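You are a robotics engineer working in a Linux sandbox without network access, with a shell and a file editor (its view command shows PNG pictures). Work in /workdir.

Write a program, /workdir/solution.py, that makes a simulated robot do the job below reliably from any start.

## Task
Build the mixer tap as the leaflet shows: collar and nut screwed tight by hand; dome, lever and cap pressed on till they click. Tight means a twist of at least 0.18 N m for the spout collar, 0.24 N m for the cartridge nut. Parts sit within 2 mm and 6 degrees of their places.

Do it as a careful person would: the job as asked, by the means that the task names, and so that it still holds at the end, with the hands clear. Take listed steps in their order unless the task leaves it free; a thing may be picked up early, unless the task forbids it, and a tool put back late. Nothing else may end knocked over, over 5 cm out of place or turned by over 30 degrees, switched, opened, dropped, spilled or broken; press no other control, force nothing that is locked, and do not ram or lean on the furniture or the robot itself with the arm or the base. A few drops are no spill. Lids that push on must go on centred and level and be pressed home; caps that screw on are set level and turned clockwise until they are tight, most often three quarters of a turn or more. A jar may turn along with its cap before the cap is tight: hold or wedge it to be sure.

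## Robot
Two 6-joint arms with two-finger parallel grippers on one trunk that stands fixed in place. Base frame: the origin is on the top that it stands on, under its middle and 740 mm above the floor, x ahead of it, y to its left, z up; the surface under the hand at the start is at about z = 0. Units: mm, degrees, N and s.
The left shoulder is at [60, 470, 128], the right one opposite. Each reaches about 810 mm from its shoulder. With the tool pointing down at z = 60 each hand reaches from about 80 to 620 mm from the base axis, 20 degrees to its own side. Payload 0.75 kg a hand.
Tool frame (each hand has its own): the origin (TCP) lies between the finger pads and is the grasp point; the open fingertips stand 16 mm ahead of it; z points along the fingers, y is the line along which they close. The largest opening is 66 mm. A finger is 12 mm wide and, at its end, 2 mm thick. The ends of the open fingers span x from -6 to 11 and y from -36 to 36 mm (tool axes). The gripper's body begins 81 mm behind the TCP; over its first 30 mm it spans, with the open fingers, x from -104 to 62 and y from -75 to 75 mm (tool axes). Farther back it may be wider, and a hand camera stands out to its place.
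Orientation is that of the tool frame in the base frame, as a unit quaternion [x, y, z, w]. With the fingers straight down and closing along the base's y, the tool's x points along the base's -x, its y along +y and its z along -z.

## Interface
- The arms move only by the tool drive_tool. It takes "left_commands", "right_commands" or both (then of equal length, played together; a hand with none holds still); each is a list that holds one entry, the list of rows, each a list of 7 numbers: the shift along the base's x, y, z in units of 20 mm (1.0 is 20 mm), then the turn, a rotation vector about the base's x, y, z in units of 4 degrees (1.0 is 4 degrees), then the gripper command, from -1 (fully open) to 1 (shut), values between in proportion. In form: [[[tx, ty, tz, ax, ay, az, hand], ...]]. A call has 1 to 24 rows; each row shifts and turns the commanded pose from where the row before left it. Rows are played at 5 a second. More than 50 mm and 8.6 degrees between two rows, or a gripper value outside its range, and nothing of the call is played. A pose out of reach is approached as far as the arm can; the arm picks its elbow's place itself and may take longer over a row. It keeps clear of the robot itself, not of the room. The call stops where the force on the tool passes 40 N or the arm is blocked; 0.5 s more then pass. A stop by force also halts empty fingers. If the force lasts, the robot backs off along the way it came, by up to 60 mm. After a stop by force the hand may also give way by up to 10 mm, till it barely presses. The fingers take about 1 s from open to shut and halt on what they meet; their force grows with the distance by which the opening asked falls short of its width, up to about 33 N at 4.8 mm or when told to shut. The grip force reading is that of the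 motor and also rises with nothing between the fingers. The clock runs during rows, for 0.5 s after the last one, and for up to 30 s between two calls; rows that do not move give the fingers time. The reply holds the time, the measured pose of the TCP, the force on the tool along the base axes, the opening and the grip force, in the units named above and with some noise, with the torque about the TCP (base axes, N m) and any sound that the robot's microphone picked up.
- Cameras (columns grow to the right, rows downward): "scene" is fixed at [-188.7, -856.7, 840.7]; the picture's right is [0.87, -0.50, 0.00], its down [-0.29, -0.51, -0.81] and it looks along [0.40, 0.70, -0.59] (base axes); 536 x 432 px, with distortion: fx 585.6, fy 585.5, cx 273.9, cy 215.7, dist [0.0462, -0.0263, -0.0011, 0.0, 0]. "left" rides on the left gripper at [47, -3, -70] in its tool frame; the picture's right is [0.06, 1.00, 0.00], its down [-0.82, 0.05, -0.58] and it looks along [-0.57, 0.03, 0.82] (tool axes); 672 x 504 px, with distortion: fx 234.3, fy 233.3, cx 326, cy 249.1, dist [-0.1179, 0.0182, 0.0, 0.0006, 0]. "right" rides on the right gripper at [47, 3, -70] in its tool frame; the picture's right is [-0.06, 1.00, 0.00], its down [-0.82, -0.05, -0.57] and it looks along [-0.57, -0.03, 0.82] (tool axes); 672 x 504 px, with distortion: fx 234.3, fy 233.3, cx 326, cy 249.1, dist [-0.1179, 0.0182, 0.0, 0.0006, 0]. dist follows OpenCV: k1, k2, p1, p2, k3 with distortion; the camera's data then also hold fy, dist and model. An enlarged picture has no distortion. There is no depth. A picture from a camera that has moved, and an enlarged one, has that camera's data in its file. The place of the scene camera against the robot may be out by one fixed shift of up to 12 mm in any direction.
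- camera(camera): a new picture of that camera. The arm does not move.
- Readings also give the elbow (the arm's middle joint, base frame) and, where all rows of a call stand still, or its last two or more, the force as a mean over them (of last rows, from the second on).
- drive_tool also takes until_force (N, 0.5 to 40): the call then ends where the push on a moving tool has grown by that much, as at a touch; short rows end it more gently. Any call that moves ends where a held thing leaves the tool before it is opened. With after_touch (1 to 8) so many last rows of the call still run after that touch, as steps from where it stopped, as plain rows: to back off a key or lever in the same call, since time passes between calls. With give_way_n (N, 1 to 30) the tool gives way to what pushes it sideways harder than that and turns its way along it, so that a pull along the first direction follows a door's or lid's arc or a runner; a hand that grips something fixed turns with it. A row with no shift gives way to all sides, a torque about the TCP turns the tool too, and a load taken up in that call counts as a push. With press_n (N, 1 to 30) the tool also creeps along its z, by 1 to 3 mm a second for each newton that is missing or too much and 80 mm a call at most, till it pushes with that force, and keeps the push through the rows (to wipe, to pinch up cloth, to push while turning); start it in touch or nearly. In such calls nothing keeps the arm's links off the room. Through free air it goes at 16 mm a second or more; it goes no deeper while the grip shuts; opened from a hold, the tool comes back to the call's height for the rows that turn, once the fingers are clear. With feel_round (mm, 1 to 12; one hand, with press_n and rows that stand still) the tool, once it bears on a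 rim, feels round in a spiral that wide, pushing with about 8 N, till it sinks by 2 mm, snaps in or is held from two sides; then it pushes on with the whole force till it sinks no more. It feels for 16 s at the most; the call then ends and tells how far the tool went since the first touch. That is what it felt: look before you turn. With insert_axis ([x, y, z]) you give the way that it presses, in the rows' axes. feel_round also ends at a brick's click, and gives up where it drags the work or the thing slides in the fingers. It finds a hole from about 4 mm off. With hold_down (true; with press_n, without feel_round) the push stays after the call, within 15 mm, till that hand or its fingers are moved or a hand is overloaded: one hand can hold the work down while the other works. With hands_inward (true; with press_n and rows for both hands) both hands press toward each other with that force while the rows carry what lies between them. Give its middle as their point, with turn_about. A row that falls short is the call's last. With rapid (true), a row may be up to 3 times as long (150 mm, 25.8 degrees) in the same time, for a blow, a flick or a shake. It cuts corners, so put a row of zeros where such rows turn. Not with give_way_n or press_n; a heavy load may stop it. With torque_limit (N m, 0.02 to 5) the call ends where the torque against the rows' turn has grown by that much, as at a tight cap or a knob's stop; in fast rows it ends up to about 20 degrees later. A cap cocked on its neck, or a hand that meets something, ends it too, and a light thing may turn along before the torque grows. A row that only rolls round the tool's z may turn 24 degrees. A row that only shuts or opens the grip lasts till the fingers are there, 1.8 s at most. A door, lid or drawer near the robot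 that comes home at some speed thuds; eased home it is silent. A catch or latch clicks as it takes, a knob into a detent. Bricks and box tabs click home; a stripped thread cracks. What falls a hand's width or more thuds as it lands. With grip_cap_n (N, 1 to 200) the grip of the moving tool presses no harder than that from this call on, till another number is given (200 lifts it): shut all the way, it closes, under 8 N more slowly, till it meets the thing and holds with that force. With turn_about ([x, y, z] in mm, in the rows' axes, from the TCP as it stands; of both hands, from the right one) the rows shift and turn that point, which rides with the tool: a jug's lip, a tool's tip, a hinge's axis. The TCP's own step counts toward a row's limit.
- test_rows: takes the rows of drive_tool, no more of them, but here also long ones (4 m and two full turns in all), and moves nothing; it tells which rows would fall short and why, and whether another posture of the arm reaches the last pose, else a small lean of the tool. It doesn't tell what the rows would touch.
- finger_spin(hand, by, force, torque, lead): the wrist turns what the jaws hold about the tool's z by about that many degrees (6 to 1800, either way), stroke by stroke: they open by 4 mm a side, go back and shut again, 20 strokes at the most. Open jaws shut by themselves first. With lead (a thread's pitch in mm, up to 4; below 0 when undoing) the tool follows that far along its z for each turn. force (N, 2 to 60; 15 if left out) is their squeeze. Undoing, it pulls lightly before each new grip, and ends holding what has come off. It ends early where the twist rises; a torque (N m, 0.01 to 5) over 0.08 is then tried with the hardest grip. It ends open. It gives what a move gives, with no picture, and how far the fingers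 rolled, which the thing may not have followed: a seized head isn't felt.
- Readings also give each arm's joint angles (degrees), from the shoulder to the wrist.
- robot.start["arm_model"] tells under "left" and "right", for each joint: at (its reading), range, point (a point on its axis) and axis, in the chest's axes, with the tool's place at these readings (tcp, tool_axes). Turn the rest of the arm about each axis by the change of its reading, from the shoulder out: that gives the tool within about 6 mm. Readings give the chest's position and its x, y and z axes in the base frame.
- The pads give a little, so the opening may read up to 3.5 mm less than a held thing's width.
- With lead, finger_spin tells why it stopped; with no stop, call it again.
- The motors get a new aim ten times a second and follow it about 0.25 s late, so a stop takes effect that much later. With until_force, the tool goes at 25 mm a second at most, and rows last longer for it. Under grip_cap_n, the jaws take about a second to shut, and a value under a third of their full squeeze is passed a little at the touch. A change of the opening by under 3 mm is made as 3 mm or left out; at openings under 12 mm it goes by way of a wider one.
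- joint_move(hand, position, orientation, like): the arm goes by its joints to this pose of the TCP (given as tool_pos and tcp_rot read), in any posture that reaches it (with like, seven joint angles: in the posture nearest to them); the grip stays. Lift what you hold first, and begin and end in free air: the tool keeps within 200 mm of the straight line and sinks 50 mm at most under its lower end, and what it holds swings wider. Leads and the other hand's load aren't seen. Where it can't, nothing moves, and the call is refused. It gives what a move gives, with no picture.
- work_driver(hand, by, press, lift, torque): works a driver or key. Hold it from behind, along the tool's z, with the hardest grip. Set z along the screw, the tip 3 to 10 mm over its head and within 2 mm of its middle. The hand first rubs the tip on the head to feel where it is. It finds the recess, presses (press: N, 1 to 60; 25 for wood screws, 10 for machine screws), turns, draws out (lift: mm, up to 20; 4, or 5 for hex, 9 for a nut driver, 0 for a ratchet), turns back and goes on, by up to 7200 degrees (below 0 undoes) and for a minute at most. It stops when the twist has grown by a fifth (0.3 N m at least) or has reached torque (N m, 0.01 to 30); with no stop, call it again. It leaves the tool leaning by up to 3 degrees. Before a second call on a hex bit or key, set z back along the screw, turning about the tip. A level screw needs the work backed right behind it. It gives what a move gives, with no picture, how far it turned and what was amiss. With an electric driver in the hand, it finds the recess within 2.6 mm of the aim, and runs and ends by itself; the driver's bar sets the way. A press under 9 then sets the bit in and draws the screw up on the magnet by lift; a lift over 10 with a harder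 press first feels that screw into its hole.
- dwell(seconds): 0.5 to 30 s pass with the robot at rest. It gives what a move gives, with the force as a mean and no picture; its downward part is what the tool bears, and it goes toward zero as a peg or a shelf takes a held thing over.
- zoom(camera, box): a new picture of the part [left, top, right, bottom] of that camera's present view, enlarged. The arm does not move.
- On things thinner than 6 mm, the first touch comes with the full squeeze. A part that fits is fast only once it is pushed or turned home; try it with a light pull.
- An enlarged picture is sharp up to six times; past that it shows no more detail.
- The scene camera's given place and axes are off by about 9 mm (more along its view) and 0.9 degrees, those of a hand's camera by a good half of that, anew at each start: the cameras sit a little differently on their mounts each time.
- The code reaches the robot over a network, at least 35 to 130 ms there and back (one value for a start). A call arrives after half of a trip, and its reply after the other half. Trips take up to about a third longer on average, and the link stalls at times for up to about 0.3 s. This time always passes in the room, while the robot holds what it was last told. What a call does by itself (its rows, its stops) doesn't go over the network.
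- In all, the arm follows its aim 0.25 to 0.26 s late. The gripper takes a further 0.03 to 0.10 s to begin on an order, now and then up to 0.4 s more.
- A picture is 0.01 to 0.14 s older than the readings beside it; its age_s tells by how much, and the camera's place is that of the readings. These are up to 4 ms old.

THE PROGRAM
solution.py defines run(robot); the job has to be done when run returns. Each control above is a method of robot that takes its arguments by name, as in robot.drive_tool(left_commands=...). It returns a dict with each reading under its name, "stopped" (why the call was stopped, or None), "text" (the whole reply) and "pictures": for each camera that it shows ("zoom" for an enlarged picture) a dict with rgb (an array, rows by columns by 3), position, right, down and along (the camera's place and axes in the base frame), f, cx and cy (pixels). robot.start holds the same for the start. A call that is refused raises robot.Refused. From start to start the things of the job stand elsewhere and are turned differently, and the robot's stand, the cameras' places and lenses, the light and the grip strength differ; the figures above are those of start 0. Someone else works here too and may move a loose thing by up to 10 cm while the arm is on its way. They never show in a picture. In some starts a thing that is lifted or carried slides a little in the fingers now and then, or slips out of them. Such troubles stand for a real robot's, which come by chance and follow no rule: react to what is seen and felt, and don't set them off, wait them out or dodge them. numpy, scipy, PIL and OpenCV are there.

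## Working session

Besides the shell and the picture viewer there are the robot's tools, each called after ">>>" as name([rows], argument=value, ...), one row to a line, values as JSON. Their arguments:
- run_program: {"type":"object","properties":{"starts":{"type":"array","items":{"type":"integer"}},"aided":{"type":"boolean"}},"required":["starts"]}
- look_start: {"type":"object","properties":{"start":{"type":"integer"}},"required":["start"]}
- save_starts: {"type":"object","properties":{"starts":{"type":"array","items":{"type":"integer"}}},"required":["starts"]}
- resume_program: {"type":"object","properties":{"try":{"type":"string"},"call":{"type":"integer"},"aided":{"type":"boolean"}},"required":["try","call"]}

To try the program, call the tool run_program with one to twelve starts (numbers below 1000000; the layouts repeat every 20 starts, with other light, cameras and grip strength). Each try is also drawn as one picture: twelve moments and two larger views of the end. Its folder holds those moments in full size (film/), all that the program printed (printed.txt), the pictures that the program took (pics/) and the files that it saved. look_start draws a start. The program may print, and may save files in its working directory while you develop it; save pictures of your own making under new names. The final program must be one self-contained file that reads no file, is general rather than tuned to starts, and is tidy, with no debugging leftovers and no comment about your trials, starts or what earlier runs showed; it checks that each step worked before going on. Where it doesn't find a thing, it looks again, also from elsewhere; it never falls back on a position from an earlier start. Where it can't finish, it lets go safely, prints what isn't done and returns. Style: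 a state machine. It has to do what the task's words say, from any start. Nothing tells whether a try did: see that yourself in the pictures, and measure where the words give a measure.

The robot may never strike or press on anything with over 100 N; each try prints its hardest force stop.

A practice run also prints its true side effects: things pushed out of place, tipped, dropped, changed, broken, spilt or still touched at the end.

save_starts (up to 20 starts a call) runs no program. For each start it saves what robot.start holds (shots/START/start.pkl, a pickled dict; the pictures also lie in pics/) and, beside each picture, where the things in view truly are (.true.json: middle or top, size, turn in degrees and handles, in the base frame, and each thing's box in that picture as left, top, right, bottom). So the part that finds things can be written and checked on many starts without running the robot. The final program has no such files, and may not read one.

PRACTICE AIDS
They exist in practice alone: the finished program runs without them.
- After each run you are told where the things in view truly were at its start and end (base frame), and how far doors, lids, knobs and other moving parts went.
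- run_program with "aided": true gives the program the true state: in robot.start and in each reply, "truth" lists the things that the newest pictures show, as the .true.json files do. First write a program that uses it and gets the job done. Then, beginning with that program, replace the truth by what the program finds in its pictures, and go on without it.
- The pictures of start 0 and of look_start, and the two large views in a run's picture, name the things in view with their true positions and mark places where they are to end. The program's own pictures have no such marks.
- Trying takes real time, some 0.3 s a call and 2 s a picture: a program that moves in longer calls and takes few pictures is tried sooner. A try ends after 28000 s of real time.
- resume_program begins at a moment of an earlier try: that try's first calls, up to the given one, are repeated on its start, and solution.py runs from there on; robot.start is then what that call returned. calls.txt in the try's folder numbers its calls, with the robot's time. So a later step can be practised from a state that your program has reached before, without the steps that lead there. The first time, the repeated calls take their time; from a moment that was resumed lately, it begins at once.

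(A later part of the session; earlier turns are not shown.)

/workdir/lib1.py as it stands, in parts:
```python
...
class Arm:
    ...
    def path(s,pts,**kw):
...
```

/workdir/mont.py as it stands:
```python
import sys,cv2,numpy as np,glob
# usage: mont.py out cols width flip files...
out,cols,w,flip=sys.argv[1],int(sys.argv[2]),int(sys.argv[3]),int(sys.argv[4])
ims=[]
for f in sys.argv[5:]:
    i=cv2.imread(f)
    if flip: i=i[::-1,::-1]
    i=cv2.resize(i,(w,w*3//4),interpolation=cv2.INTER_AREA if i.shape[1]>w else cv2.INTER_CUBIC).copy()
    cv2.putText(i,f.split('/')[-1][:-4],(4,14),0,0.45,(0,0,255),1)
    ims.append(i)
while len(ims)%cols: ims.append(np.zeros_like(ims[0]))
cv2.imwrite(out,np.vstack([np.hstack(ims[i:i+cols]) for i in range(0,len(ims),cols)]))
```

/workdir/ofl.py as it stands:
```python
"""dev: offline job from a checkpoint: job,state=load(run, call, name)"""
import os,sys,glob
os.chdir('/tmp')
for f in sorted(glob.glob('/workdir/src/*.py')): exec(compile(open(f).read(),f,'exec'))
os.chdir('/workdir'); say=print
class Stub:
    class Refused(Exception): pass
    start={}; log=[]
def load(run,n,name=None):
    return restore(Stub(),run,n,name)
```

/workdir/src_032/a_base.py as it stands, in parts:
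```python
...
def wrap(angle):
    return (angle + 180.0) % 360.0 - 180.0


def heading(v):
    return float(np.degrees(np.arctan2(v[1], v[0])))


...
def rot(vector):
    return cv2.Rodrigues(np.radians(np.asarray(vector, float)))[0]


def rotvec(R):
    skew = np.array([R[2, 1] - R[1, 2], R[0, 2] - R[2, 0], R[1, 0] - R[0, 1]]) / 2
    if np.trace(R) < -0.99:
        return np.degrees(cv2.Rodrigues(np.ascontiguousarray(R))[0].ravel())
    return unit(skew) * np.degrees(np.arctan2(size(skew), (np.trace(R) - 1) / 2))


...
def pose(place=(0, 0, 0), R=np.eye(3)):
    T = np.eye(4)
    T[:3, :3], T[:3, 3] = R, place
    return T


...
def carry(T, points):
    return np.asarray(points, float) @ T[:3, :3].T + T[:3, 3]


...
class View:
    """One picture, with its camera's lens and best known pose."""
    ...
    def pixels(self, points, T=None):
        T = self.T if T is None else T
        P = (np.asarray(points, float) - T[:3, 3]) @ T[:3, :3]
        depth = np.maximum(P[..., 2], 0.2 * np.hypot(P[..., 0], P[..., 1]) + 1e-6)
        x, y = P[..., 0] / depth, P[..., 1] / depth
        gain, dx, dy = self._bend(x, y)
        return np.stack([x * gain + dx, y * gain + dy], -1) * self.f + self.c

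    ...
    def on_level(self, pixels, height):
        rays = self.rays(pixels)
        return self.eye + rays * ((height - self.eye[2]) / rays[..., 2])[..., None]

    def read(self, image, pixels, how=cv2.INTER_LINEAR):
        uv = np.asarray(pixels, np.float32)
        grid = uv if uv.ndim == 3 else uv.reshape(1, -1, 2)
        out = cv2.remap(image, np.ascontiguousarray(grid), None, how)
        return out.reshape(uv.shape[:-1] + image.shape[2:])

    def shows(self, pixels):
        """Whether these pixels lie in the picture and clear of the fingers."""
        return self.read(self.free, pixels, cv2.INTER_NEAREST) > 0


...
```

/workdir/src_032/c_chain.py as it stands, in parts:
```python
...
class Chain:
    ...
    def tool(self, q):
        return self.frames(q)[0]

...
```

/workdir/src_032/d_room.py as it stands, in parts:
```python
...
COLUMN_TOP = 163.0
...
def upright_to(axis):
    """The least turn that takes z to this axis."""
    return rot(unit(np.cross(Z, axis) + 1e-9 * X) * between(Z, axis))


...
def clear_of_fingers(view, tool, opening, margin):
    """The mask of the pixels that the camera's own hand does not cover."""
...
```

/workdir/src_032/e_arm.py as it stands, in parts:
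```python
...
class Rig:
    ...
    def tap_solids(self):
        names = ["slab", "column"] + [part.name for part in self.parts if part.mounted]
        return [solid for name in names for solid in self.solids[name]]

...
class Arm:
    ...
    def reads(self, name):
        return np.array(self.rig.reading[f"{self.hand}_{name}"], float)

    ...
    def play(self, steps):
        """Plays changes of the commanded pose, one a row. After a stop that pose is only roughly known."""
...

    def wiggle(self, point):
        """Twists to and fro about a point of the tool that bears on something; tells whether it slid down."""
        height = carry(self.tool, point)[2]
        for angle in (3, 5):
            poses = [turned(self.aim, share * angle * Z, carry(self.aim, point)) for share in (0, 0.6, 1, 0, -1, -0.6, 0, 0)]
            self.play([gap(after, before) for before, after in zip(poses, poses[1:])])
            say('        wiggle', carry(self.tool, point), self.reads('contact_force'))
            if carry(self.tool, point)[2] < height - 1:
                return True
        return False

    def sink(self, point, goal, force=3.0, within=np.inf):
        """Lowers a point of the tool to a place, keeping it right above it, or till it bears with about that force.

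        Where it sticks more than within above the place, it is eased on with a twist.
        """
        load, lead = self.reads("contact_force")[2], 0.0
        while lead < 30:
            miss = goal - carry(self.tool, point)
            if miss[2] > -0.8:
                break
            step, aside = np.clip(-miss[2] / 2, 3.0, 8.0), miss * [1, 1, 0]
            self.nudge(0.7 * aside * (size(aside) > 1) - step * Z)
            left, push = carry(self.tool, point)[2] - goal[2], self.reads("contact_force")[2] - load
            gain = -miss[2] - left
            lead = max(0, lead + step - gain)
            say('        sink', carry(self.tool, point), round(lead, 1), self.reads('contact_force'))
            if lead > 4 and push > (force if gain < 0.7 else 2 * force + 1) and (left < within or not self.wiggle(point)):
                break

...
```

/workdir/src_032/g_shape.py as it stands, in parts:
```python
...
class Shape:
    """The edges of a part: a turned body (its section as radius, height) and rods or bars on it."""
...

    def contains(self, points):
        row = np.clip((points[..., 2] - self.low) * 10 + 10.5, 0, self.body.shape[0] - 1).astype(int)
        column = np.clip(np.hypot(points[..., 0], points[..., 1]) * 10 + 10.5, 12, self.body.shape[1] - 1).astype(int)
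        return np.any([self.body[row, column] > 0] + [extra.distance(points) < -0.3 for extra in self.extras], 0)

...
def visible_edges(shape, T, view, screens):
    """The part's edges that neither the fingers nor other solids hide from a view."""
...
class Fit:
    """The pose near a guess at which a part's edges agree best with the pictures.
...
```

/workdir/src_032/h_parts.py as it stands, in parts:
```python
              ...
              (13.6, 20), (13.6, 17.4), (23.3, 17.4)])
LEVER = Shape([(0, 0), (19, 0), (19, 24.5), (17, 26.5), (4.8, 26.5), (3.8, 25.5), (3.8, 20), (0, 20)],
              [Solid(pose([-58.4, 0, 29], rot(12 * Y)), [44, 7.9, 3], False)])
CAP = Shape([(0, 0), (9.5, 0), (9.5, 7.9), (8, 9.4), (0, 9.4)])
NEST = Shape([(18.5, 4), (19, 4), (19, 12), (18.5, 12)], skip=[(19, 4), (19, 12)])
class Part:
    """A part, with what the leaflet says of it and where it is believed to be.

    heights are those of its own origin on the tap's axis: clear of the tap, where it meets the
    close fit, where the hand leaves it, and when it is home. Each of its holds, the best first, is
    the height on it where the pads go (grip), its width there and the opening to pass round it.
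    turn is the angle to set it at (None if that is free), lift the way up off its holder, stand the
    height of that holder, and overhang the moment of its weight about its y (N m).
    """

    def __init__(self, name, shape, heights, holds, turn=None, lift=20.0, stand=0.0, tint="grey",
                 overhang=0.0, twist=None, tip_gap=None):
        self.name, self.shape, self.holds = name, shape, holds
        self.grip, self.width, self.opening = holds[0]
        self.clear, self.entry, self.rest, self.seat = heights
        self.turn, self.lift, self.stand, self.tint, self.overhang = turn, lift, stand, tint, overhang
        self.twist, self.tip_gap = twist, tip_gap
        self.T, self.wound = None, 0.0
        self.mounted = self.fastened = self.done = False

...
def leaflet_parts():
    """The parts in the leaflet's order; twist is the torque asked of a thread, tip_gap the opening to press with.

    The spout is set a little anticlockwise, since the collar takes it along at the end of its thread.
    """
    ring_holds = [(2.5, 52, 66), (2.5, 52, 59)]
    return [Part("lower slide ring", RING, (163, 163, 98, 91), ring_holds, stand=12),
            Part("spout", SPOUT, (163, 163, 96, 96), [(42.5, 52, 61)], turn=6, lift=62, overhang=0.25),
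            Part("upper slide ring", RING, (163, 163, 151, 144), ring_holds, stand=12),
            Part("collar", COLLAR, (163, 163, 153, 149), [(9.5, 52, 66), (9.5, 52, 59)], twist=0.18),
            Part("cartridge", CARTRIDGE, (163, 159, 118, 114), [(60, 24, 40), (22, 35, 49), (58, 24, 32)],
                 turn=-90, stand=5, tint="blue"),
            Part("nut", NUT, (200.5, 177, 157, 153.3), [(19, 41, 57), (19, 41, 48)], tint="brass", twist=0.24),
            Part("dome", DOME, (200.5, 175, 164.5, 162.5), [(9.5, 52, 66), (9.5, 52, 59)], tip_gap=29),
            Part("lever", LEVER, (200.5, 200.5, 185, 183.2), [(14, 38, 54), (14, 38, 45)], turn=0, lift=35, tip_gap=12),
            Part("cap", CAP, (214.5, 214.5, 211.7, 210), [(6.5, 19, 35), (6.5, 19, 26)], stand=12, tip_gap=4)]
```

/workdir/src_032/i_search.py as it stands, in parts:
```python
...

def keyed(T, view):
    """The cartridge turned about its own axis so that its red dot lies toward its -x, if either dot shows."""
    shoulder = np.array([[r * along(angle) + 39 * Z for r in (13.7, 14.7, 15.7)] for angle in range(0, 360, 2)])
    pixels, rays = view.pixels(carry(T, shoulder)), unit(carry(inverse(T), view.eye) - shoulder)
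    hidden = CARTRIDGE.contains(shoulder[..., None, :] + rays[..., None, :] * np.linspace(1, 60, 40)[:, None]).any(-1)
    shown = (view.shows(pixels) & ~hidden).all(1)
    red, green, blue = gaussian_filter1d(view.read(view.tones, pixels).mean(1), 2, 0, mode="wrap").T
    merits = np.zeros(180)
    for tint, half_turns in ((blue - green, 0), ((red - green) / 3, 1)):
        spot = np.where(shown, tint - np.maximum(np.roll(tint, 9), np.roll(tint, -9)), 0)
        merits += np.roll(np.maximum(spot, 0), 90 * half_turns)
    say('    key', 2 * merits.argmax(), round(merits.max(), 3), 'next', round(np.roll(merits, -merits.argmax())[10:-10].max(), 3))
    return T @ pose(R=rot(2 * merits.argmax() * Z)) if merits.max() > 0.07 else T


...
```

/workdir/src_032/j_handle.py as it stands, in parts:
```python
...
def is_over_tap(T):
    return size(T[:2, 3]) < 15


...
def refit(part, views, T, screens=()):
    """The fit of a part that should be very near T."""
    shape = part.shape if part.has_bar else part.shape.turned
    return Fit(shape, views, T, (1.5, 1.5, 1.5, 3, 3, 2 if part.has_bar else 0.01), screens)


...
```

```bash
cd /workdir && export OMP_NUM_THREADS=1 && cat > t40.py <<'EOF'
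import pickle,sys,glob
def track(run,name,a,b):
    L=pickle.load(open(f'runs/{run}/log.pkl','rb')); last=None
    for i,(n,kw,r) in enumerate(L[a:b],a):
        for t in r.get('truth') or []:
            if t['name']==name:
                s=(tuple(t['centre']),t['tilt'],t['yaw'])
                if s!=last: print(i,n,r.get('time_s'),s,t.get('size'))
                last=s
track('032_start104','lever cap',598,660)
import re
for run in ('030_start0','030_start2','030_start12'):
    T=open(f'runs/{run}/log.txt').read().split('\n')
    for k,l in enumerate(T):
        if 'held thing left' in l and l.startswith('SETBACK'): print(run,l[:70],T[k+1][:60])
EOF
python t40.py; grep -c wiggle runs/032_start*/log.txt; for f in runs/032_start*/log.txt; do awk -v f=$f '/^STATE/{st=$2" "$3} /wiggle/{if(st!="insert lever")print substr(f,15,3), st, prev; print_next=1} {prev=$0}' $f | cut -c1-110; done | head -50
```

```text
598 drive_tool 1256.3 ((330.0, -265.0, 26.0), 0, -90.0) [19.0, 19.0, 14.0]
600 drive_tool 1258.9 ((330.0, -265.0, 26.0), 0, -89.0) [19.0, 19.0, 14.0]
601 drive_tool 1261.7 ((332.0, -264.0, 45.0), 1, -90.0) [19.0, 19.0, 14.0]
602 zoom None ((331.0, -264.0, 46.0), 1, -90.0) [19.0, 19.0, 14.0]
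603 drive_tool 1266.1 ((222.0, -288.0, 20.0), 177, -33.0) [19.0, 19.0, 14.0]
604 drive_tool 1267.5 ((221.0, -287.0, 19.0), 180, 1.0) [19.0, 19.0, 14.0]
030_start0 SETBACK spout grasp the right arm stopped: stopped in row 12 (right ha STATE recover spout right call 287 t 765.7 real 2813
030_start2 SETBACK collar bring the left arm stopped: stopped in row 15 (left han STATE recover collar left call 189 t 447.8 real 1556
030_start12 SETBACK spout grasp the left arm stopped: stopped in row 14 (left hand STATE recover spout left call 99 t 273.3 real 998
runs/032_start101/log.txt:0
runs/032_start103/log.txt:2
runs/032_start104/log.txt:0
runs/032_start105/log.txt:0
runs/032_start106/log.txt:2
runs/032_start109/log.txt:4
runs/032_start114/log.txt:2
runs/032_start115/log.txt:0
runs/032_start116/log.txt:1
runs/032_start117/log.txt:0
runs/032_start118/log.txt:27
runs/032_start128/log.txt:0
103 insert spout         sink [ -0.53   0.04 165.35] 7.9 [ 2.5 -2.7  4.3]
103 insert spout         wiggle [ -3.86  -0.1  168.94] [ 1.4 -2.1 -1.2]
114 insert cap         sink [ -0.29  -0.25 214.16] 12.4 [3.5 6.6 6.2]
114 insert cap         wiggle [ -0.4   -0.36 214.33] [ 1.   2.5 -0.1]
116 insert cap         sink [  0.02   0.1  213.6 ] 6.2 [0.3 0.8 7.3]
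```

```bash
cd /workdir && export OMP_NUM_THREADS=1 OPENBLAS_NUM_THREADS=1 && sed -n 1,125p src/a_base.py; cat t36.py | head -30
```

```text
"""Builds the mixer tap with two soft arms, by sight.

All places are in the tap's frame: the origin is on the table under the column's axis, z is up,
the red and blue dots lie toward -x and the red one toward +y. Units are mm and degrees.
"""
from itertools import islice

import cv2
import numpy as np
from numpy.lib.stride_tricks import sliding_window_view
from scipy.ndimage import gaussian_filter1d, maximum_filter1d
from scipy.stats import theilslopes

X, Y, Z = np.eye(3)


class Setback(Exception):
    """A step did not work out; the state machine decides how to go on."""


class Stopped(Setback):
    """A move was cut short by a force or a torque."""


# ---------------------------------------------------------------- poses

def unit(v):
    v = np.asarray(v, float)
    return v / (np.linalg.norm(v, axis=-1, keepdims=True) + 1e-12)


def size(v):
    return float(np.linalg.norm(v))


def wrap(angle):
    return (angle + 180.0) % 360.0 - 180.0


def heading(v):
    return float(np.degrees(np.arctan2(v[1], v[0])))


def along(angle):
    return np.array([np.cos(np.radians(angle)), np.sin(np.radians(angle)), 0.0])


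def between(a, b):
    return float(np.degrees(np.arccos(np.clip(unit(a) @ unit(b), -1, 1))))


def tilt(T):
    return between(T[:3, 2], Z)


def rot(vector):
    return cv2.Rodrigues(np.radians(np.asarray(vector, float)))[0]


def rotvec(R):
    skew = np.array([R[2, 1] - R[1, 2], R[0, 2] - R[2, 0], R[1, 0] - R[0, 1]]) / 2
    if np.trace(R) < -0.99:
        return np.degrees(cv2.Rodrigues(np.ascontiguousarray(R))[0].ravel())
    return unit(skew) * np.degrees(np.arctan2(size(skew), (np.trace(R) - 1) / 2))


def squared_up(M):
    u, _, vt = np.linalg.svd(M)
    return u @ vt


def quaternion_matrix(quaternion):
    v, w = np.array(quaternion[:3], float), quaternion[3]
    return rot(unit(v) * 2 * np.degrees(np.arctan2(size(v), w)))


def pose(place=(0, 0, 0), R=np.eye(3)):
    T = np.eye(4)
    T[:3, :3], T[:3, 3] = R, place
    return T


def inverse(T):
    return pose(-T[:3, :3].T @ T[:3, 3], T[:3, :3].T)


def carry(T, points):
    return np.asarray(points, float) @ T[:3, :3].T + T[:3, 3]


def gap(goal, now):
    """The shift and the turn that take one pose to another."""
    return np.r_[goal[:3, 3] - now[:3, 3], rotvec(goal[:3, :3] @ now[:3, :3].T)]


def moved(T, step):
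    return pose(T[:3, 3] + step[:3], rot(step[3:]) @ T[:3, :3])


def shifted(T, shift):
    return pose(T[:3, 3] + shift, T[:3, :3])


def raised(T, height):
    return shifted(T, height * Z)


def turned(T, vector, about):
    R = rot(vector)
    return pose(about + R @ (T[:3, 3] - about), R @ T[:3, :3])


def hand_axes(yaw, lean):
    """Tool axes with level jaws, the fingers leaning from straight down toward the heading yaw."""
    return rot(yaw * Z) @ rot(-lean * Y) @ np.diag([-1.0, 1.0, -1.0])


def solve(A, b, prior):
    """Least squares, with each unknown drawn toward zero by its prior weight."""
    return np.linalg.solve(A.T @ A + np.diag(np.square(prior) * np.ones(A.shape[1])), A.T @ b)


def linearised(function, x):
    """A function's values at x, and their slopes."""
    now = function(x)
exec(open('ofl.py').read())
job,st=load('031_start104',511,'bring'); arm,part,rig=job.arm,job.part,job.rig
cost,turn=setting_turn(arm,part,arm.held); goal=arm.posture(part.at(part.clear+14,turn)@inverse(arm.held))
print([arm.route(goal,*how) is not None for how in DETOURS])
job,st=load('031_start104',498,'grasp'); part,rig=job.part,job.rig; t=time.time(); a,T=plan_grasp(rig,part,part.T); print(a.hand,hand_yaw(T),between(T[:3,2],-Z),time.time()-t)
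job,st=load('031_start117',644,'grasp'); part,rig=job.part,job.rig
for part.grip,part.width,part.opening in part.holds:
    t=time.time(); p=plan_grasp(rig,part,part.T) or plan_shift(rig,part); print(p and (p[0].hand,hand_yaw(p[1]),between(p[1][:3,2],-Z)),time.time()-t)
```

```bash
cd /workdir && sed -n 150,211p src/a_base.py; grep -l "state.pkl" t3*.py dv.py data.py; grep -n "def view_of\|def load_views\|def views\|pics" dv.py data.py t3[0-7].py | cut -c1-260
```

```text
        self.dist = np.array(picture.get("dist", np.zeros(5)), float)
        self.T = T
        self.free = np.ones(self.grey.shape, np.uint8)
        self.arm, self.q, self.screens = None, None, []

    @property
    def eye(self):
        return self.T[:3, 3]

    def _bend(self, x, y):
        k1, k2, p1, p2, k3 = self.dist
        r2 = x * x + y * y
        return (1 + r2 * (k1 + r2 * (k2 + r2 * k3)),
                2 * p1 * x * y + p2 * (r2 + 2 * x * x), p1 * (r2 + 2 * y * y) + 2 * p2 * x * y)

    def pixels(self, points, T=None):
        T = self.T if T is None else T
        P = (np.asarray(points, float) - T[:3, 3]) @ T[:3, :3]
        depth = np.maximum(P[..., 2], 0.2 * np.hypot(P[..., 0], P[..., 1]) + 1e-6)
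        x, y = P[..., 0] / depth, P[..., 1] / depth
        gain, dx, dy = self._bend(x, y)
        return np.stack([x * gain + dx, y * gain + dy], -1) * self.f + self.c

    def rays(self, pixels):
        seen = (np.asarray(pixels, float) - self.c) / self.f
        x, y = seen[..., 0], seen[..., 1]
        for _ in range(25):
            gain, dx, dy = self._bend(x, y)
            x, y = (seen[..., 0] - dx) / gain, (seen[..., 1] - dy) / gain
        return unit(np.stack([x, y, np.ones_like(x)], -1) @ self.T[:3, :3].T)

    def on_level(self, pixels, height):
        rays = self.rays(pixels)
        return self.eye + rays * ((height - self.eye[2]) / rays[..., 2])[..., None]

    def read(self, image, pixels, how=cv2.INTER_LINEAR):
        uv = np.asarray(pixels, np.float32)
        grid = uv if uv.ndim == 3 else uv.reshape(1, -1, 2)
        out = cv2.remap(image, np.ascontiguousarray(grid), None, how)
        return out.reshape(uv.shape[:-1] + image.shape[2:])

    def shows(self, pixels):
        """Whether these pixels lie in the picture and clear of the fingers."""
        return self.read(self.free, pixels, cv2.INTER_NEAREST) > 0


def level_grid(x0, x1, y0, y1, height, step):
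    x, y = np.meshgrid(np.arange(x0, x1 + 1e-6, step), np.arange(y0, y1 + 1e-6, step), indexing="ij")
    return np.stack([x, y, np.full_like(x, height)], -1)


def blur(image, sigma):
    return cv2.GaussianBlur(np.asarray(image, np.float32), (0, 0), sigma)


def summit(score):
    """Where a score map peaks, to a fraction of a cell; None if that is on its border."""
    i, j = np.unravel_index(score.argmax(), score.shape)
    if not (0 < i < score.shape[0] - 1 and 0 < j < score.shape[1] - 1):
        return None
    row, column = score[i - 1:i + 2, j], score[i, j - 1:j + 2]
    return np.array([i, j]) + [(s[0] - s[2]) / (2 * (s[0] - 2 * s[1] + s[2]) - 1e-9) for s in (row, column)]
dv.py
data.py
dv.py:11:    files={k:sorted(glob.glob(f'{run}/pics/*_{k}.png')) for k in ('left','right','scene','zoom')}
dv.py:30:    files=sorted(f for f in glob.glob(d+'/pics/*.png'))
dv.py:31:    pics=[(i,k,p) for i,(n,kw,r) in enumerate(log) for k,p in r['pictures'].items()]
dv.py:34:        fs=[f for f in files if f.endswith(f'_{kind}.png')]; ps=[x for x in pics if x[1]==kind]
data.py:7:    files=sorted(glob.glob(d+'/pics/*.png')); pics=[(i,k,p) for i,(n,kw,r) in enumerate(log) for k,p in r['pictures'].items()]
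data.py:11:        fs=[f for f in files if f.endswith(f'_{kind}.png')]; ps=[x for x in pics if x[1]==kind]
```

```bash
cd /workdir && export OMP_NUM_THREADS=1 OPENBLAS_NUM_THREADS=1 && sed -n 1,24p data.py | cut -c1-250; sed -n 138,150p src/a_base.py; ls runs/032_start104/pics/*.png | head -5; ls runs/032_start104/pics/*.png | wc -l
```

```text
exec(open('/workdir/dv.py').read())
NAMES = {'lower slide ring': 'slide ring', 'upper slide ring': 'slide ring', 'spout': 'tap spout', 'collar': 'spout collar', 'cartridge': 'tap cartridge', 'nut': 'cartridge nut', 'dome': 'dome cover', 'lever': 'tap lever', 'cap': 'lever cap'}
def layout(s):
    run=f"{'027' if s<10 else '028'}_start{s}"; d='/workdir/runs/'+run
    c=f'/tmp/lay{s}.pkl'
    log=pickle.load(open(d+'/log.pkl','rb')); S=pickle.load(open(d+'/state.pkl','rb')); notes=dict(pickle.load(open(d+'/notes.pkl','rb')))
    files=sorted(glob.glob(d+'/pics/*.png')); pics=[(i,k,p) for i,(n,kw,r) in enumerate(log) for k,p in r['pictures'].items()]
    free=pickle.load(open(c,'rb')) if os.path.exists(c) else {}
    out={}
    for kind in ('left','right','zoom'):
        fs=[f for f in files if f.endswith(f'_{kind}.png')]; ps=[x for x in pics if x[1]==kind]
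        for f,(i,k,p) in zip(fs[::-1],ps[::-1]):
            st=S['views'].get(i)
            if not st: continue
            p=dict(p); p['rgb']=cv2.imread(f)[:,:,::-1].copy(); v=View(p,st['T']); v.tool=st['tool']; v.q=st['q']; v.hand=st['hand']; v.i=i; v.kind=kind; v.file=f
            if i not in free: free[i]=clear_of_fingers(v,st['tool'],st['opening'],1.0)
            v.free=free[i]; out[i]=v
    pickle.dump(free,open(c,'wb'))
    V=[out[i] for i in sorted(out)]; things={}
    for n,kw,r in log:
        for t in r.get('truth') or []: things[t['name'], round(t['centre'][0]/30) if t['name']=='slide ring' else 0]=t
    o=np.array([*things['tap body',0]['centre'][:2],0.])
    for t in things.values(): t['c']=np.array(t['centre'])-o
    close={}

# ---------------------------------------------------------------- pictures

class View:
    """One picture, with its camera's lens and best known pose."""

    def __init__(self, picture, T):
        self.rgb = np.ascontiguousarray(picture["rgb"])
        self.grey = cv2.cvtColor(self.rgb, cv2.COLOR_RGB2GRAY).astype(np.float32)
        self.tones = np.log(self.rgb.astype(np.float32) + 30)
        self.f = np.array([picture["f"], picture.get("fy", picture["f"])])
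        self.c = np.array([picture["cx"], picture["cy"]]) - 0.5
        self.dist = np.array(picture.get("dist", np.zeros(5)), float)
runs/032_start104/pics/000_left.png
runs/032_start104/pics/000_right.png
runs/032_start104/pics/000_scene.png
runs/032_start104/pics/006_left.png
runs/032_start104/pics/009_left.png
182
```

```bash
cd /workdir && export OMP_NUM_THREADS=1 OPENBLAS_NUM_THREADS=1 && cat >> ofl.py <<'EOF'
_RUNS={}
def view(run,i,job=None):
    """the picture of call i of a whole (not resumed) run"""
    if run not in _RUNS:
        d='/workdir/runs/'+run; log=pickle.load(open(d+'/log.pkl','rb')); S=pickle.load(open(d+'/state.pkl','rb'))['views']
        files=sorted(glob.glob(d+'/pics/*.png'),key=lambda f:int(os.path.basename(f).split('_')[0])); pics=[(j,k,p) for j,(n,kw,r) in enumerate(log) for k,p in r['pictures'].items()]; M={}
        for kind in ('left','right','zoom'):
            fs=[f for f in files if f.endswith(f'_{kind}.png')]; ps=[x for x in pics if x[1]==kind]
            for f,(j,k,p) in zip(fs[::-1],ps[::-1]):
                if j in S: M[j]=(f,p,S[j])
        _RUNS[run]=M,log
    f,p,st=_RUNS[run][0][i]; p=dict(p); p['rgb']=cv2.imread(f)[:,:,::-1].copy(); v=View(p,st['T']); v.file,v.tool,v.q,v.st=f,st['tool'],st['q'],st
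    v.free=clear_of_fingers(v,st['tool'],st['opening'],1.0)
    if job: v.arm=next(a for a in job.rig.arms if a.hand==st['hand'])
    return v
def calls(run,a,b):
    view(run,min(pickle.load(open(f'/workdir/runs/{run}/state.pkl','rb'))['views'])) if run not in _RUNS else 0
    return [i for i in sorted(_RUNS[run][0]) if a<i<=b]
def draw(v,shape,T,screens=(),name=None):
    im=v.rgb[:,:,::-1].copy()
    for u in v.pixels(visible_edges(shape,T,v,list(screens))[0]): cv2.circle(im,tuple(np.round(u).astype(int)),1,(0,255,0),-1)
    if name: cv2.imwrite(name,im)
    return im
EOF
cat > t41.py <<'EOF'
exec(open('ofl.py').read())
run='032_start104'; job,st=load(run,652,'grasp'); T=job.part.T; print(calls(run,650,662))
V=[view(run,i) for i in calls(run,650,655)]
Tf=T@pose(9.4*Z,rot(180*X))
for r in (3.8,4.1,4.4,4.7):
  row=[]
  for L in (4.4,5,5.6):
    S=Shape([(0,-L),(r-.7,-L),(r,.7-L),(r,0),(9.5,0),(9.5,7.9),(8,9.4),(0,9.4)])
    f=Fit(S,V,Tf,(1,1,1,2,2,.01)); row.append((round(f.score,3),f.count))
  print(r,row)
print('plain upright',Fit(CAP,V,T,(1,1,1,2,2,.01)).score)
for H in (8.6,9,9.4):
  for L in (4.6,5,5.4):
    S=Shape([(0,-L),(3.7,-L),(4.4,.7-L),(4.4,0),(9.5,0),(9.5,H-1.5),(8,H),(0,H)]); f=Fit(S,V,Tf,(1,1,1,2,2,.01)); print(H,L,round(f.score,3),f.T[2,3].round(2),end=' | ')
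S=Shape([(0,-5),(3.7,-5),(4.4,-4.3),(4.4,0),(9.5,0),(9.5,7.9),(8,9.4),(0,9.4)]); f=Fit(S,V,Tf,(1,1,1,2,2,.01))
print('\npeg upright',Fit(S,V,T,(1,1,1,2,2,.01)).score)
for k,v in enumerate(V): draw(v,S,f.T,name=f'v/c{k}.png')
EOF
python t41.py; python mont.py v/m.png 2 600 0 v/c0.png v/c1.png
```

```text
[652, 654, 662]
3.8 [(0.512, 180), (0.538, 180), (0.567, 180)]
4.1 [(0.547, 183), (0.565, 184), (0.571, 182)]
4.4 [(0.628, 185), (0.628, 186), (0.602, 183)]
4.7 [(0.633, 190), (0.633, 190), (0.618, 188)]
plain upright 0.5326822625437934
8.6 4.6 0.612 21.42 | 8.6 5 0.611 21.26 | 8.6 5.4 0.599 21.09 | 9 4.6 0.617 21.34 | 9 5 0.623 21.23 | 9 5.4 0.607 21.11 | 9.4 4.6 0.631 21.43 | 9.4 5 0.628 21.16 | 9.4 5.4 0.617 21.06 | 
peg upright 0.5326822625437934
```

View /workdir/v/m.png

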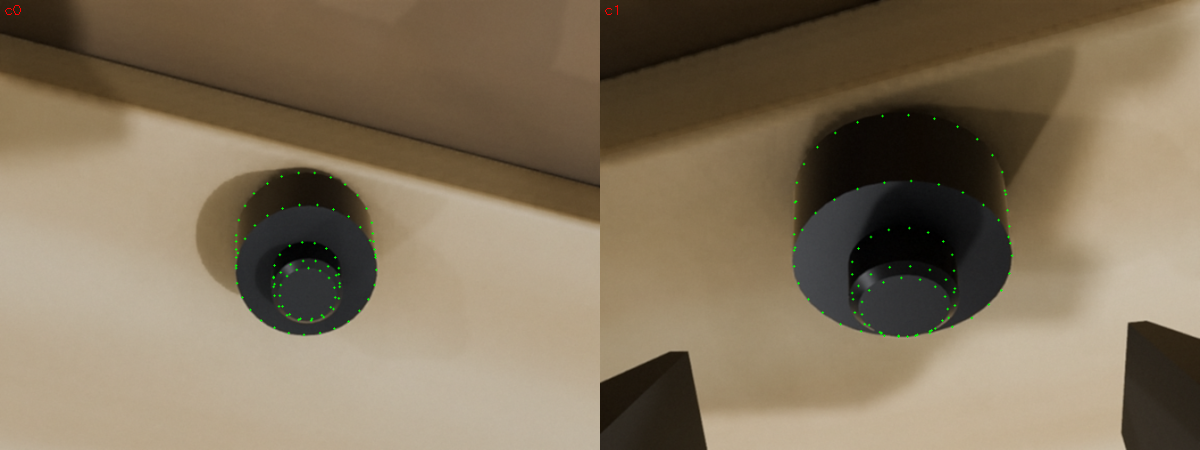

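```bash
cd /workdir && export OMP_NUM_THREADS=1 OPENBLAS_NUM_THREADS=1 && cat > t42.py <<'EOF'
exec(open('ofl.py').read())
run='032_start118'
for call,k in ((535,0),(580,1)):
    job,st=load(run,call,'insert'); arm=job.arm; T=arm.tool@arm.held; ids=calls(run,call-2,call); V=[view(run,i) for i in ids]; sc=job.rig.tap_solids()
    print(ids,'yaw',heading(T[:3,0]))
    for d in (-12,-8,-4,0,4,8):
        t=time.time(); f=refit(job.part,V,T@pose(R=rot(d*Z)),sc); print(d,round(f.score,3),f.count,'yaw',round(heading(f.T[:3,0]),1),'tilt',rotvec(upright_to(f.T[:3,2])).round(1),f.T[:3,3].round(1),round(time.time()-t,1))
    for j,v in enumerate(V): draw(v,LEVER,T,sc,f'v/c{2*k+j}.png')
    if k==0:
      for a,b in ((4.8,3.8),(5.2,4.6),(5.6,4.8),(4.8,4.7),(4.6,4.5),(5.8,4.8),(5.0,4.9)):
        S=Shape([(0,0),(19,0),(19,24.5),(17,26.5),(a,26.5),(b,26.5-(a-b)),(b,20),(0,20)],LEVER.extras); f=Fit(S,V[:1],T,(1,1,1,2,2,.01),sc); print('  hole',a,b,round(f.score,3),f.count,f.T[:3,3].round(2))
EOF
python t42.py; python mont.py v/m.png 2 672 0 v/c0.png v/c1.png v/c2.png v/c3.png
```

```text
[534, 535] yaw 0.42514128752354025
-12 0.485 283 yaw -7.8 tilt [-0.1 -0.8  0. ] [  0.9   2.3 214.7] 0.8
-8 0.487 279 yaw -6.9 tilt [-0.1 -0.6  0. ] [  0.7   2.3 214.8] 0.8
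-4 0.566 275 yaw 0.3 tilt [ 0.1 -0.2  0. ] [  0.6   2.3 214.8] 0.9
0 0.562 277 yaw 0.4 tilt [ 0.1 -0.1  0. ] [  0.6   2.3 214.8] 0.8
4 0.562 275 yaw 0.6 tilt [ 0.1 -0.   0. ] [  0.5   2.3 214.8] 0.8
8 0.558 275 yaw 0.7 tilt [0.1 0.1 0. ] [  0.5   2.3 214.8] 0.8
  hole 4.8 3.8 0.572 124 [  0.82   2.35 214.79]
  hole 5.2 4.6 0.601 131 [  0.8    2.35 214.76]
  hole 5.6 4.8 0.516 132 [  0.73   2.27 214.88]
  hole 4.8 4.7 0.622 131 [  0.71   2.34 214.76]
  hole 4.6 4.5 0.619 128 [  0.81   2.36 214.78]
  hole 5.8 4.8 0.471 131 [  0.8    2.3  214.85]
  hole 5.0 4.9 0.626 133 [  0.72   2.37 214.71]
[579, 580] yaw -0.19510816144891205
-12 0.541 226 yaw -11.4 tilt [-1.5 -1.3  0. ] [  1.1   1.9 210.5] 0.8
-8 0.529 219 yaw -7.8 tilt [-1.6 -0.9  0. ] [  1.    1.9 210.5] 0.7
-4 0.549 216 yaw -4.1 tilt [-1.4 -1.2  0. ] [  1.1   1.9 210.5] 0.7
0 0.527 215 yaw -0.5 tilt [-1.5 -0.8  0. ] [  1.    1.8 210.5] 0.8
4 0.542 216 yaw 3.4 tilt [-1.4 -1.   0. ] [  1.    1.8 210.5] 0.8
8 0.53 215 yaw 8.2 tilt [-1.7 -0.9  0. ] [  1.1   1.8 210.5] 0.7
```

View /workdir/v/m.png

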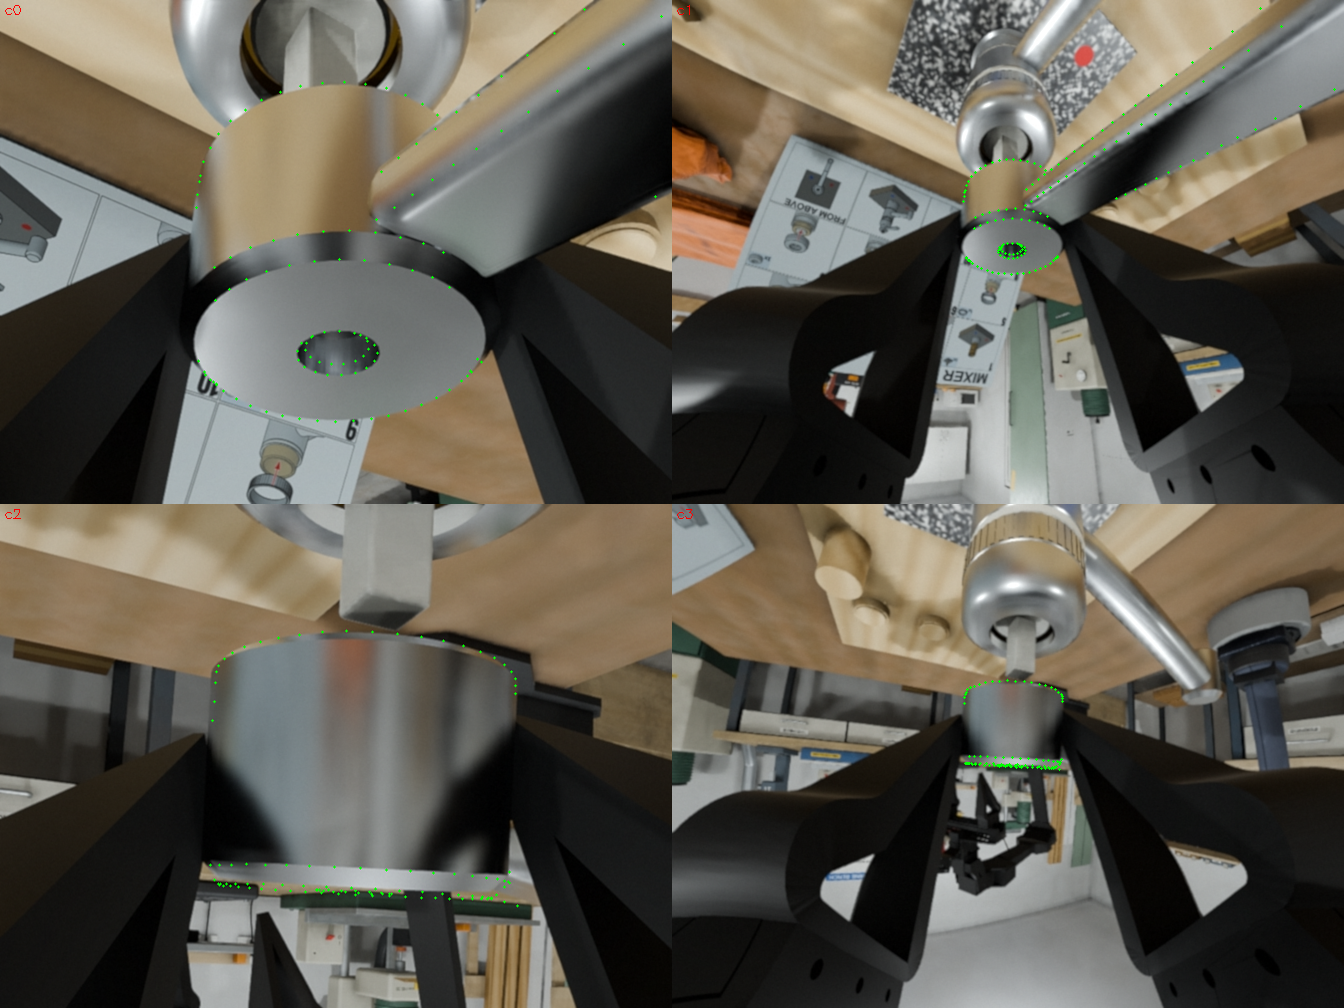

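```bash
cd /workdir && python - <<'EOF'
import re
def sub(f,a,b,n=1):
    s=open(f).read(); assert s.count(a)>=1,(f,a); open(f,'w').write(s.replace(a,b) if n==0 else s.replace(a,b,n))
# parts
f='src/h_parts.py'
sub(f,"(17, 26.5), (4.8, 26.5), (3.8, 25.5), (3.8, 20), (0, 20)]","(17, 26.5), (4.85, 26.5), (4.85, 20), (0, 20)]")
sub(f,"CAP = Shape([(0, 0), (9.5, 0), (9.5, 7.9), (8, 9.4), (0, 9.4)])","CAP = Shape([(0, -4.6), (3.8, -4.6), (4.5, -3.9), (4.5, 0), (9.5, 0), (9.5, 7.9), (8, 9.4), (0, 9.4)])")
sub(f,"""    height of that holder, and overhang the moment of its weight about its y (N m).
""","""    height of that holder, overhang the moment of its weight about its y (N m), and push the force
    (N) that it bears on the way in without tipping in the fingers.
""")
sub(f,"overhang=0.0, twist=None, tip_gap=None):","overhang=0.0, push=3.0, twist=None, tip_gap=None):")
sub(f,"        self.twist, self.tip_gap = twist, tip_gap\n","        self.push, self.twist, self.tip_gap = push, twist, tip_gap\n")
sub(f,"self.mounted = self.fastened = self.done = False","self.fallen = self.mounted = self.fastened = self.done = False")
sub(f,"[(14, 38, 54), (14, 38, 45)], turn=0, lift=35, tip_gap=12)","[(14, 38, 54), (14, 38, 45)],\n                 turn=0, lift=35, push=8, tip_gap=12)")
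sub(f,"stand=12, tip_gap=4)","stand=7.5, push=6, tip_gap=4)")
# shape
f='src/g_shape.py'
sub(f,"""    def contains(self, points):""","""    def flipped(self, T):
        \"\"\"The pose with the widest wall in the same place, but the other way up.\"\"\"
        wall = self.section[self.section[:, 0] > self.radius - 0.2, 1]
        return T @ pose((wall.min() + wall.max()) * Z, rot(180 * X))

    def contains(self, points):""")
# arm
f='src/e_arm.py'
s=open(f).read(); a=s.index("    def wiggle("); b=s.index("    def sink(")
s=s[:a]+'''    def wiggle(self, point):
        """Rolls the wrist to and fro while a point of the tool bears on something; tells whether it slid down."""
        height = carry(self.tool, point)[2]
        for angle in (3.5, 7):
            self.play([np.r_[0, 0, 0, share * angle * self.aim[:3, 2]] for share in (0.5, 0.5, -1, -0.5, -0.5, 1, 0)])
            say('        wiggle', carry(self.tool, point), self.reads('contact_force'))
            if carry(self.tool, point)[2] < height - 1:
                return True
        return False

'''+s[b:]
open(f,'w').write(s)
# search
f='src/i_search.py'
sub(f,'''def keyed(T, view):
    """The cartridge turned about its own axis so that its red dot lies toward its -x, if either dot shows."""''','''def keyed(T, view, screens):
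    """The cartridge turned about its own axis so that its red dot lies toward its -x, if either dot shows."""''')
sub(f,"""    shown = (view.shows(pixels) & ~hidden).all(1)
""","""    shown = (view.shows(pixels) & ~hidden).all(1)
    if is_over_tap(T):
        rim = view.on_level(pixels, COLUMN_TOP)
        shown &= ((np.hypot(rim[..., 0], rim[..., 1]) < 17.5) | (carry(T, shoulder)[..., 2] > COLUMN_TOP)).all(1)
""")
sub(f,"def keyed(T, view, screens):","def keyed(T, view):")
sub(f,"""    say('    key', 2 * merits.argmax(), round(merits.max(), 3), 'next', round(np.roll(merits, -merits.argmax())[10:-10].max(), 3))
    return T @ pose(R=rot(2 * merits.argmax() * Z)) if merits.max() > 0.07 else T""","""    say('    key', 2 * merits.argmax(), round(merits.max(), 3), 'next', round(np.roll(merits, -merits.argmax())[10:-10].max(), 3))
    return T @ pose(R=rot(2 * merits.argmax() * Z)) if merits.max() > 0.08 else T""")
EOF
export OMP_NUM_THREADS=1 OPENBLAS_NUM_THREADS=1; cat > t43.py <<'EOF'
exec(open('ofl.py').read())
import re
say=lambda *a: OUT.append(a)
for d in sorted(glob.glob('runs/03[12]_start*')):
    run=d[5:]; L=open(d+'/log.txt').read().split('\n'); row=[]
    for i,l in enumerate(L):
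        if l.startswith('   on tap cartridge'):
            p=[float(x) for x in re.findall(r'-?\d+\.?\d*',L[i+1])]; n=int(next(x for x in L[i:] if x.startswith('STATE')).split(' call ')[1].split()[0])
            v=view(run,calls(run,n-3,n)[-1]); OUT=[]; T=keyed(pose(p[:3],rot(p[9]*Z)),v); row.append(f"z{p[2]:.0f} err {wrap(OUT[0][1])} {OUT[0][2]:.2f}/{OUT[0][4]:.2f}")
    print(run,' | '.join(row))
EOF
python t43.py
```

```text
031_start100 z114 err 2.0 0.28/0.19
031_start102 z118 err 4.0 0.56/0.17 | z114 err 52.0 0.07/0.04
031_start104 z114 err -118.0 0.05/0.03
031_start105 
031_start107 z114 err -74.0 0.20/0.20
031_start108 z115 err 114.0 0.12/0.09
031_start110 z114 err -150.0 0.07/0.02
031_start111 z115 err -116.0 0.05/0.03
031_start112 z114 err 64.0 0.04/0.04
031_start113 z114 err 96.0 0.06/0.04
031_start117 
031_start119 z117 err 82.0 0.10/0.03 | z114 err -136.0 0.04/0.03
032_start101 z114 err -58.0 0.09/0.05
032_start103 z117 err 0.0 0.57/0.30 | z114 err 52.0 0.06/0.04
032_start104 z114 err -116.0 0.08/0.02
032_start105 z118 err -122.0 0.05/0.00 | z118 err -134.0 0.02/0.01 | z114 err 4.0 0.24/0.13
032_start106 z115 err -116.0 0.06/0.03
032_start109 z117 err 2.0 0.56/0.20 | z114 err -114.0 0.04/0.02
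032_start114 z115 err 94.0 0.20/0.17
032_start115 
032_start116 z114 err 48.0 0.08/0.03
032_start117 z118 err -142.0 0.11/0.02 | z117 err -122.0 0.04/0.02 | z114 err 44.0 0.04/0.04
032_start118 z117 err 0.0 0.55/0.06 | z116 err 60.0 0.03/0.02
032_start128 z114 err 116.0 0.13/0.13
```

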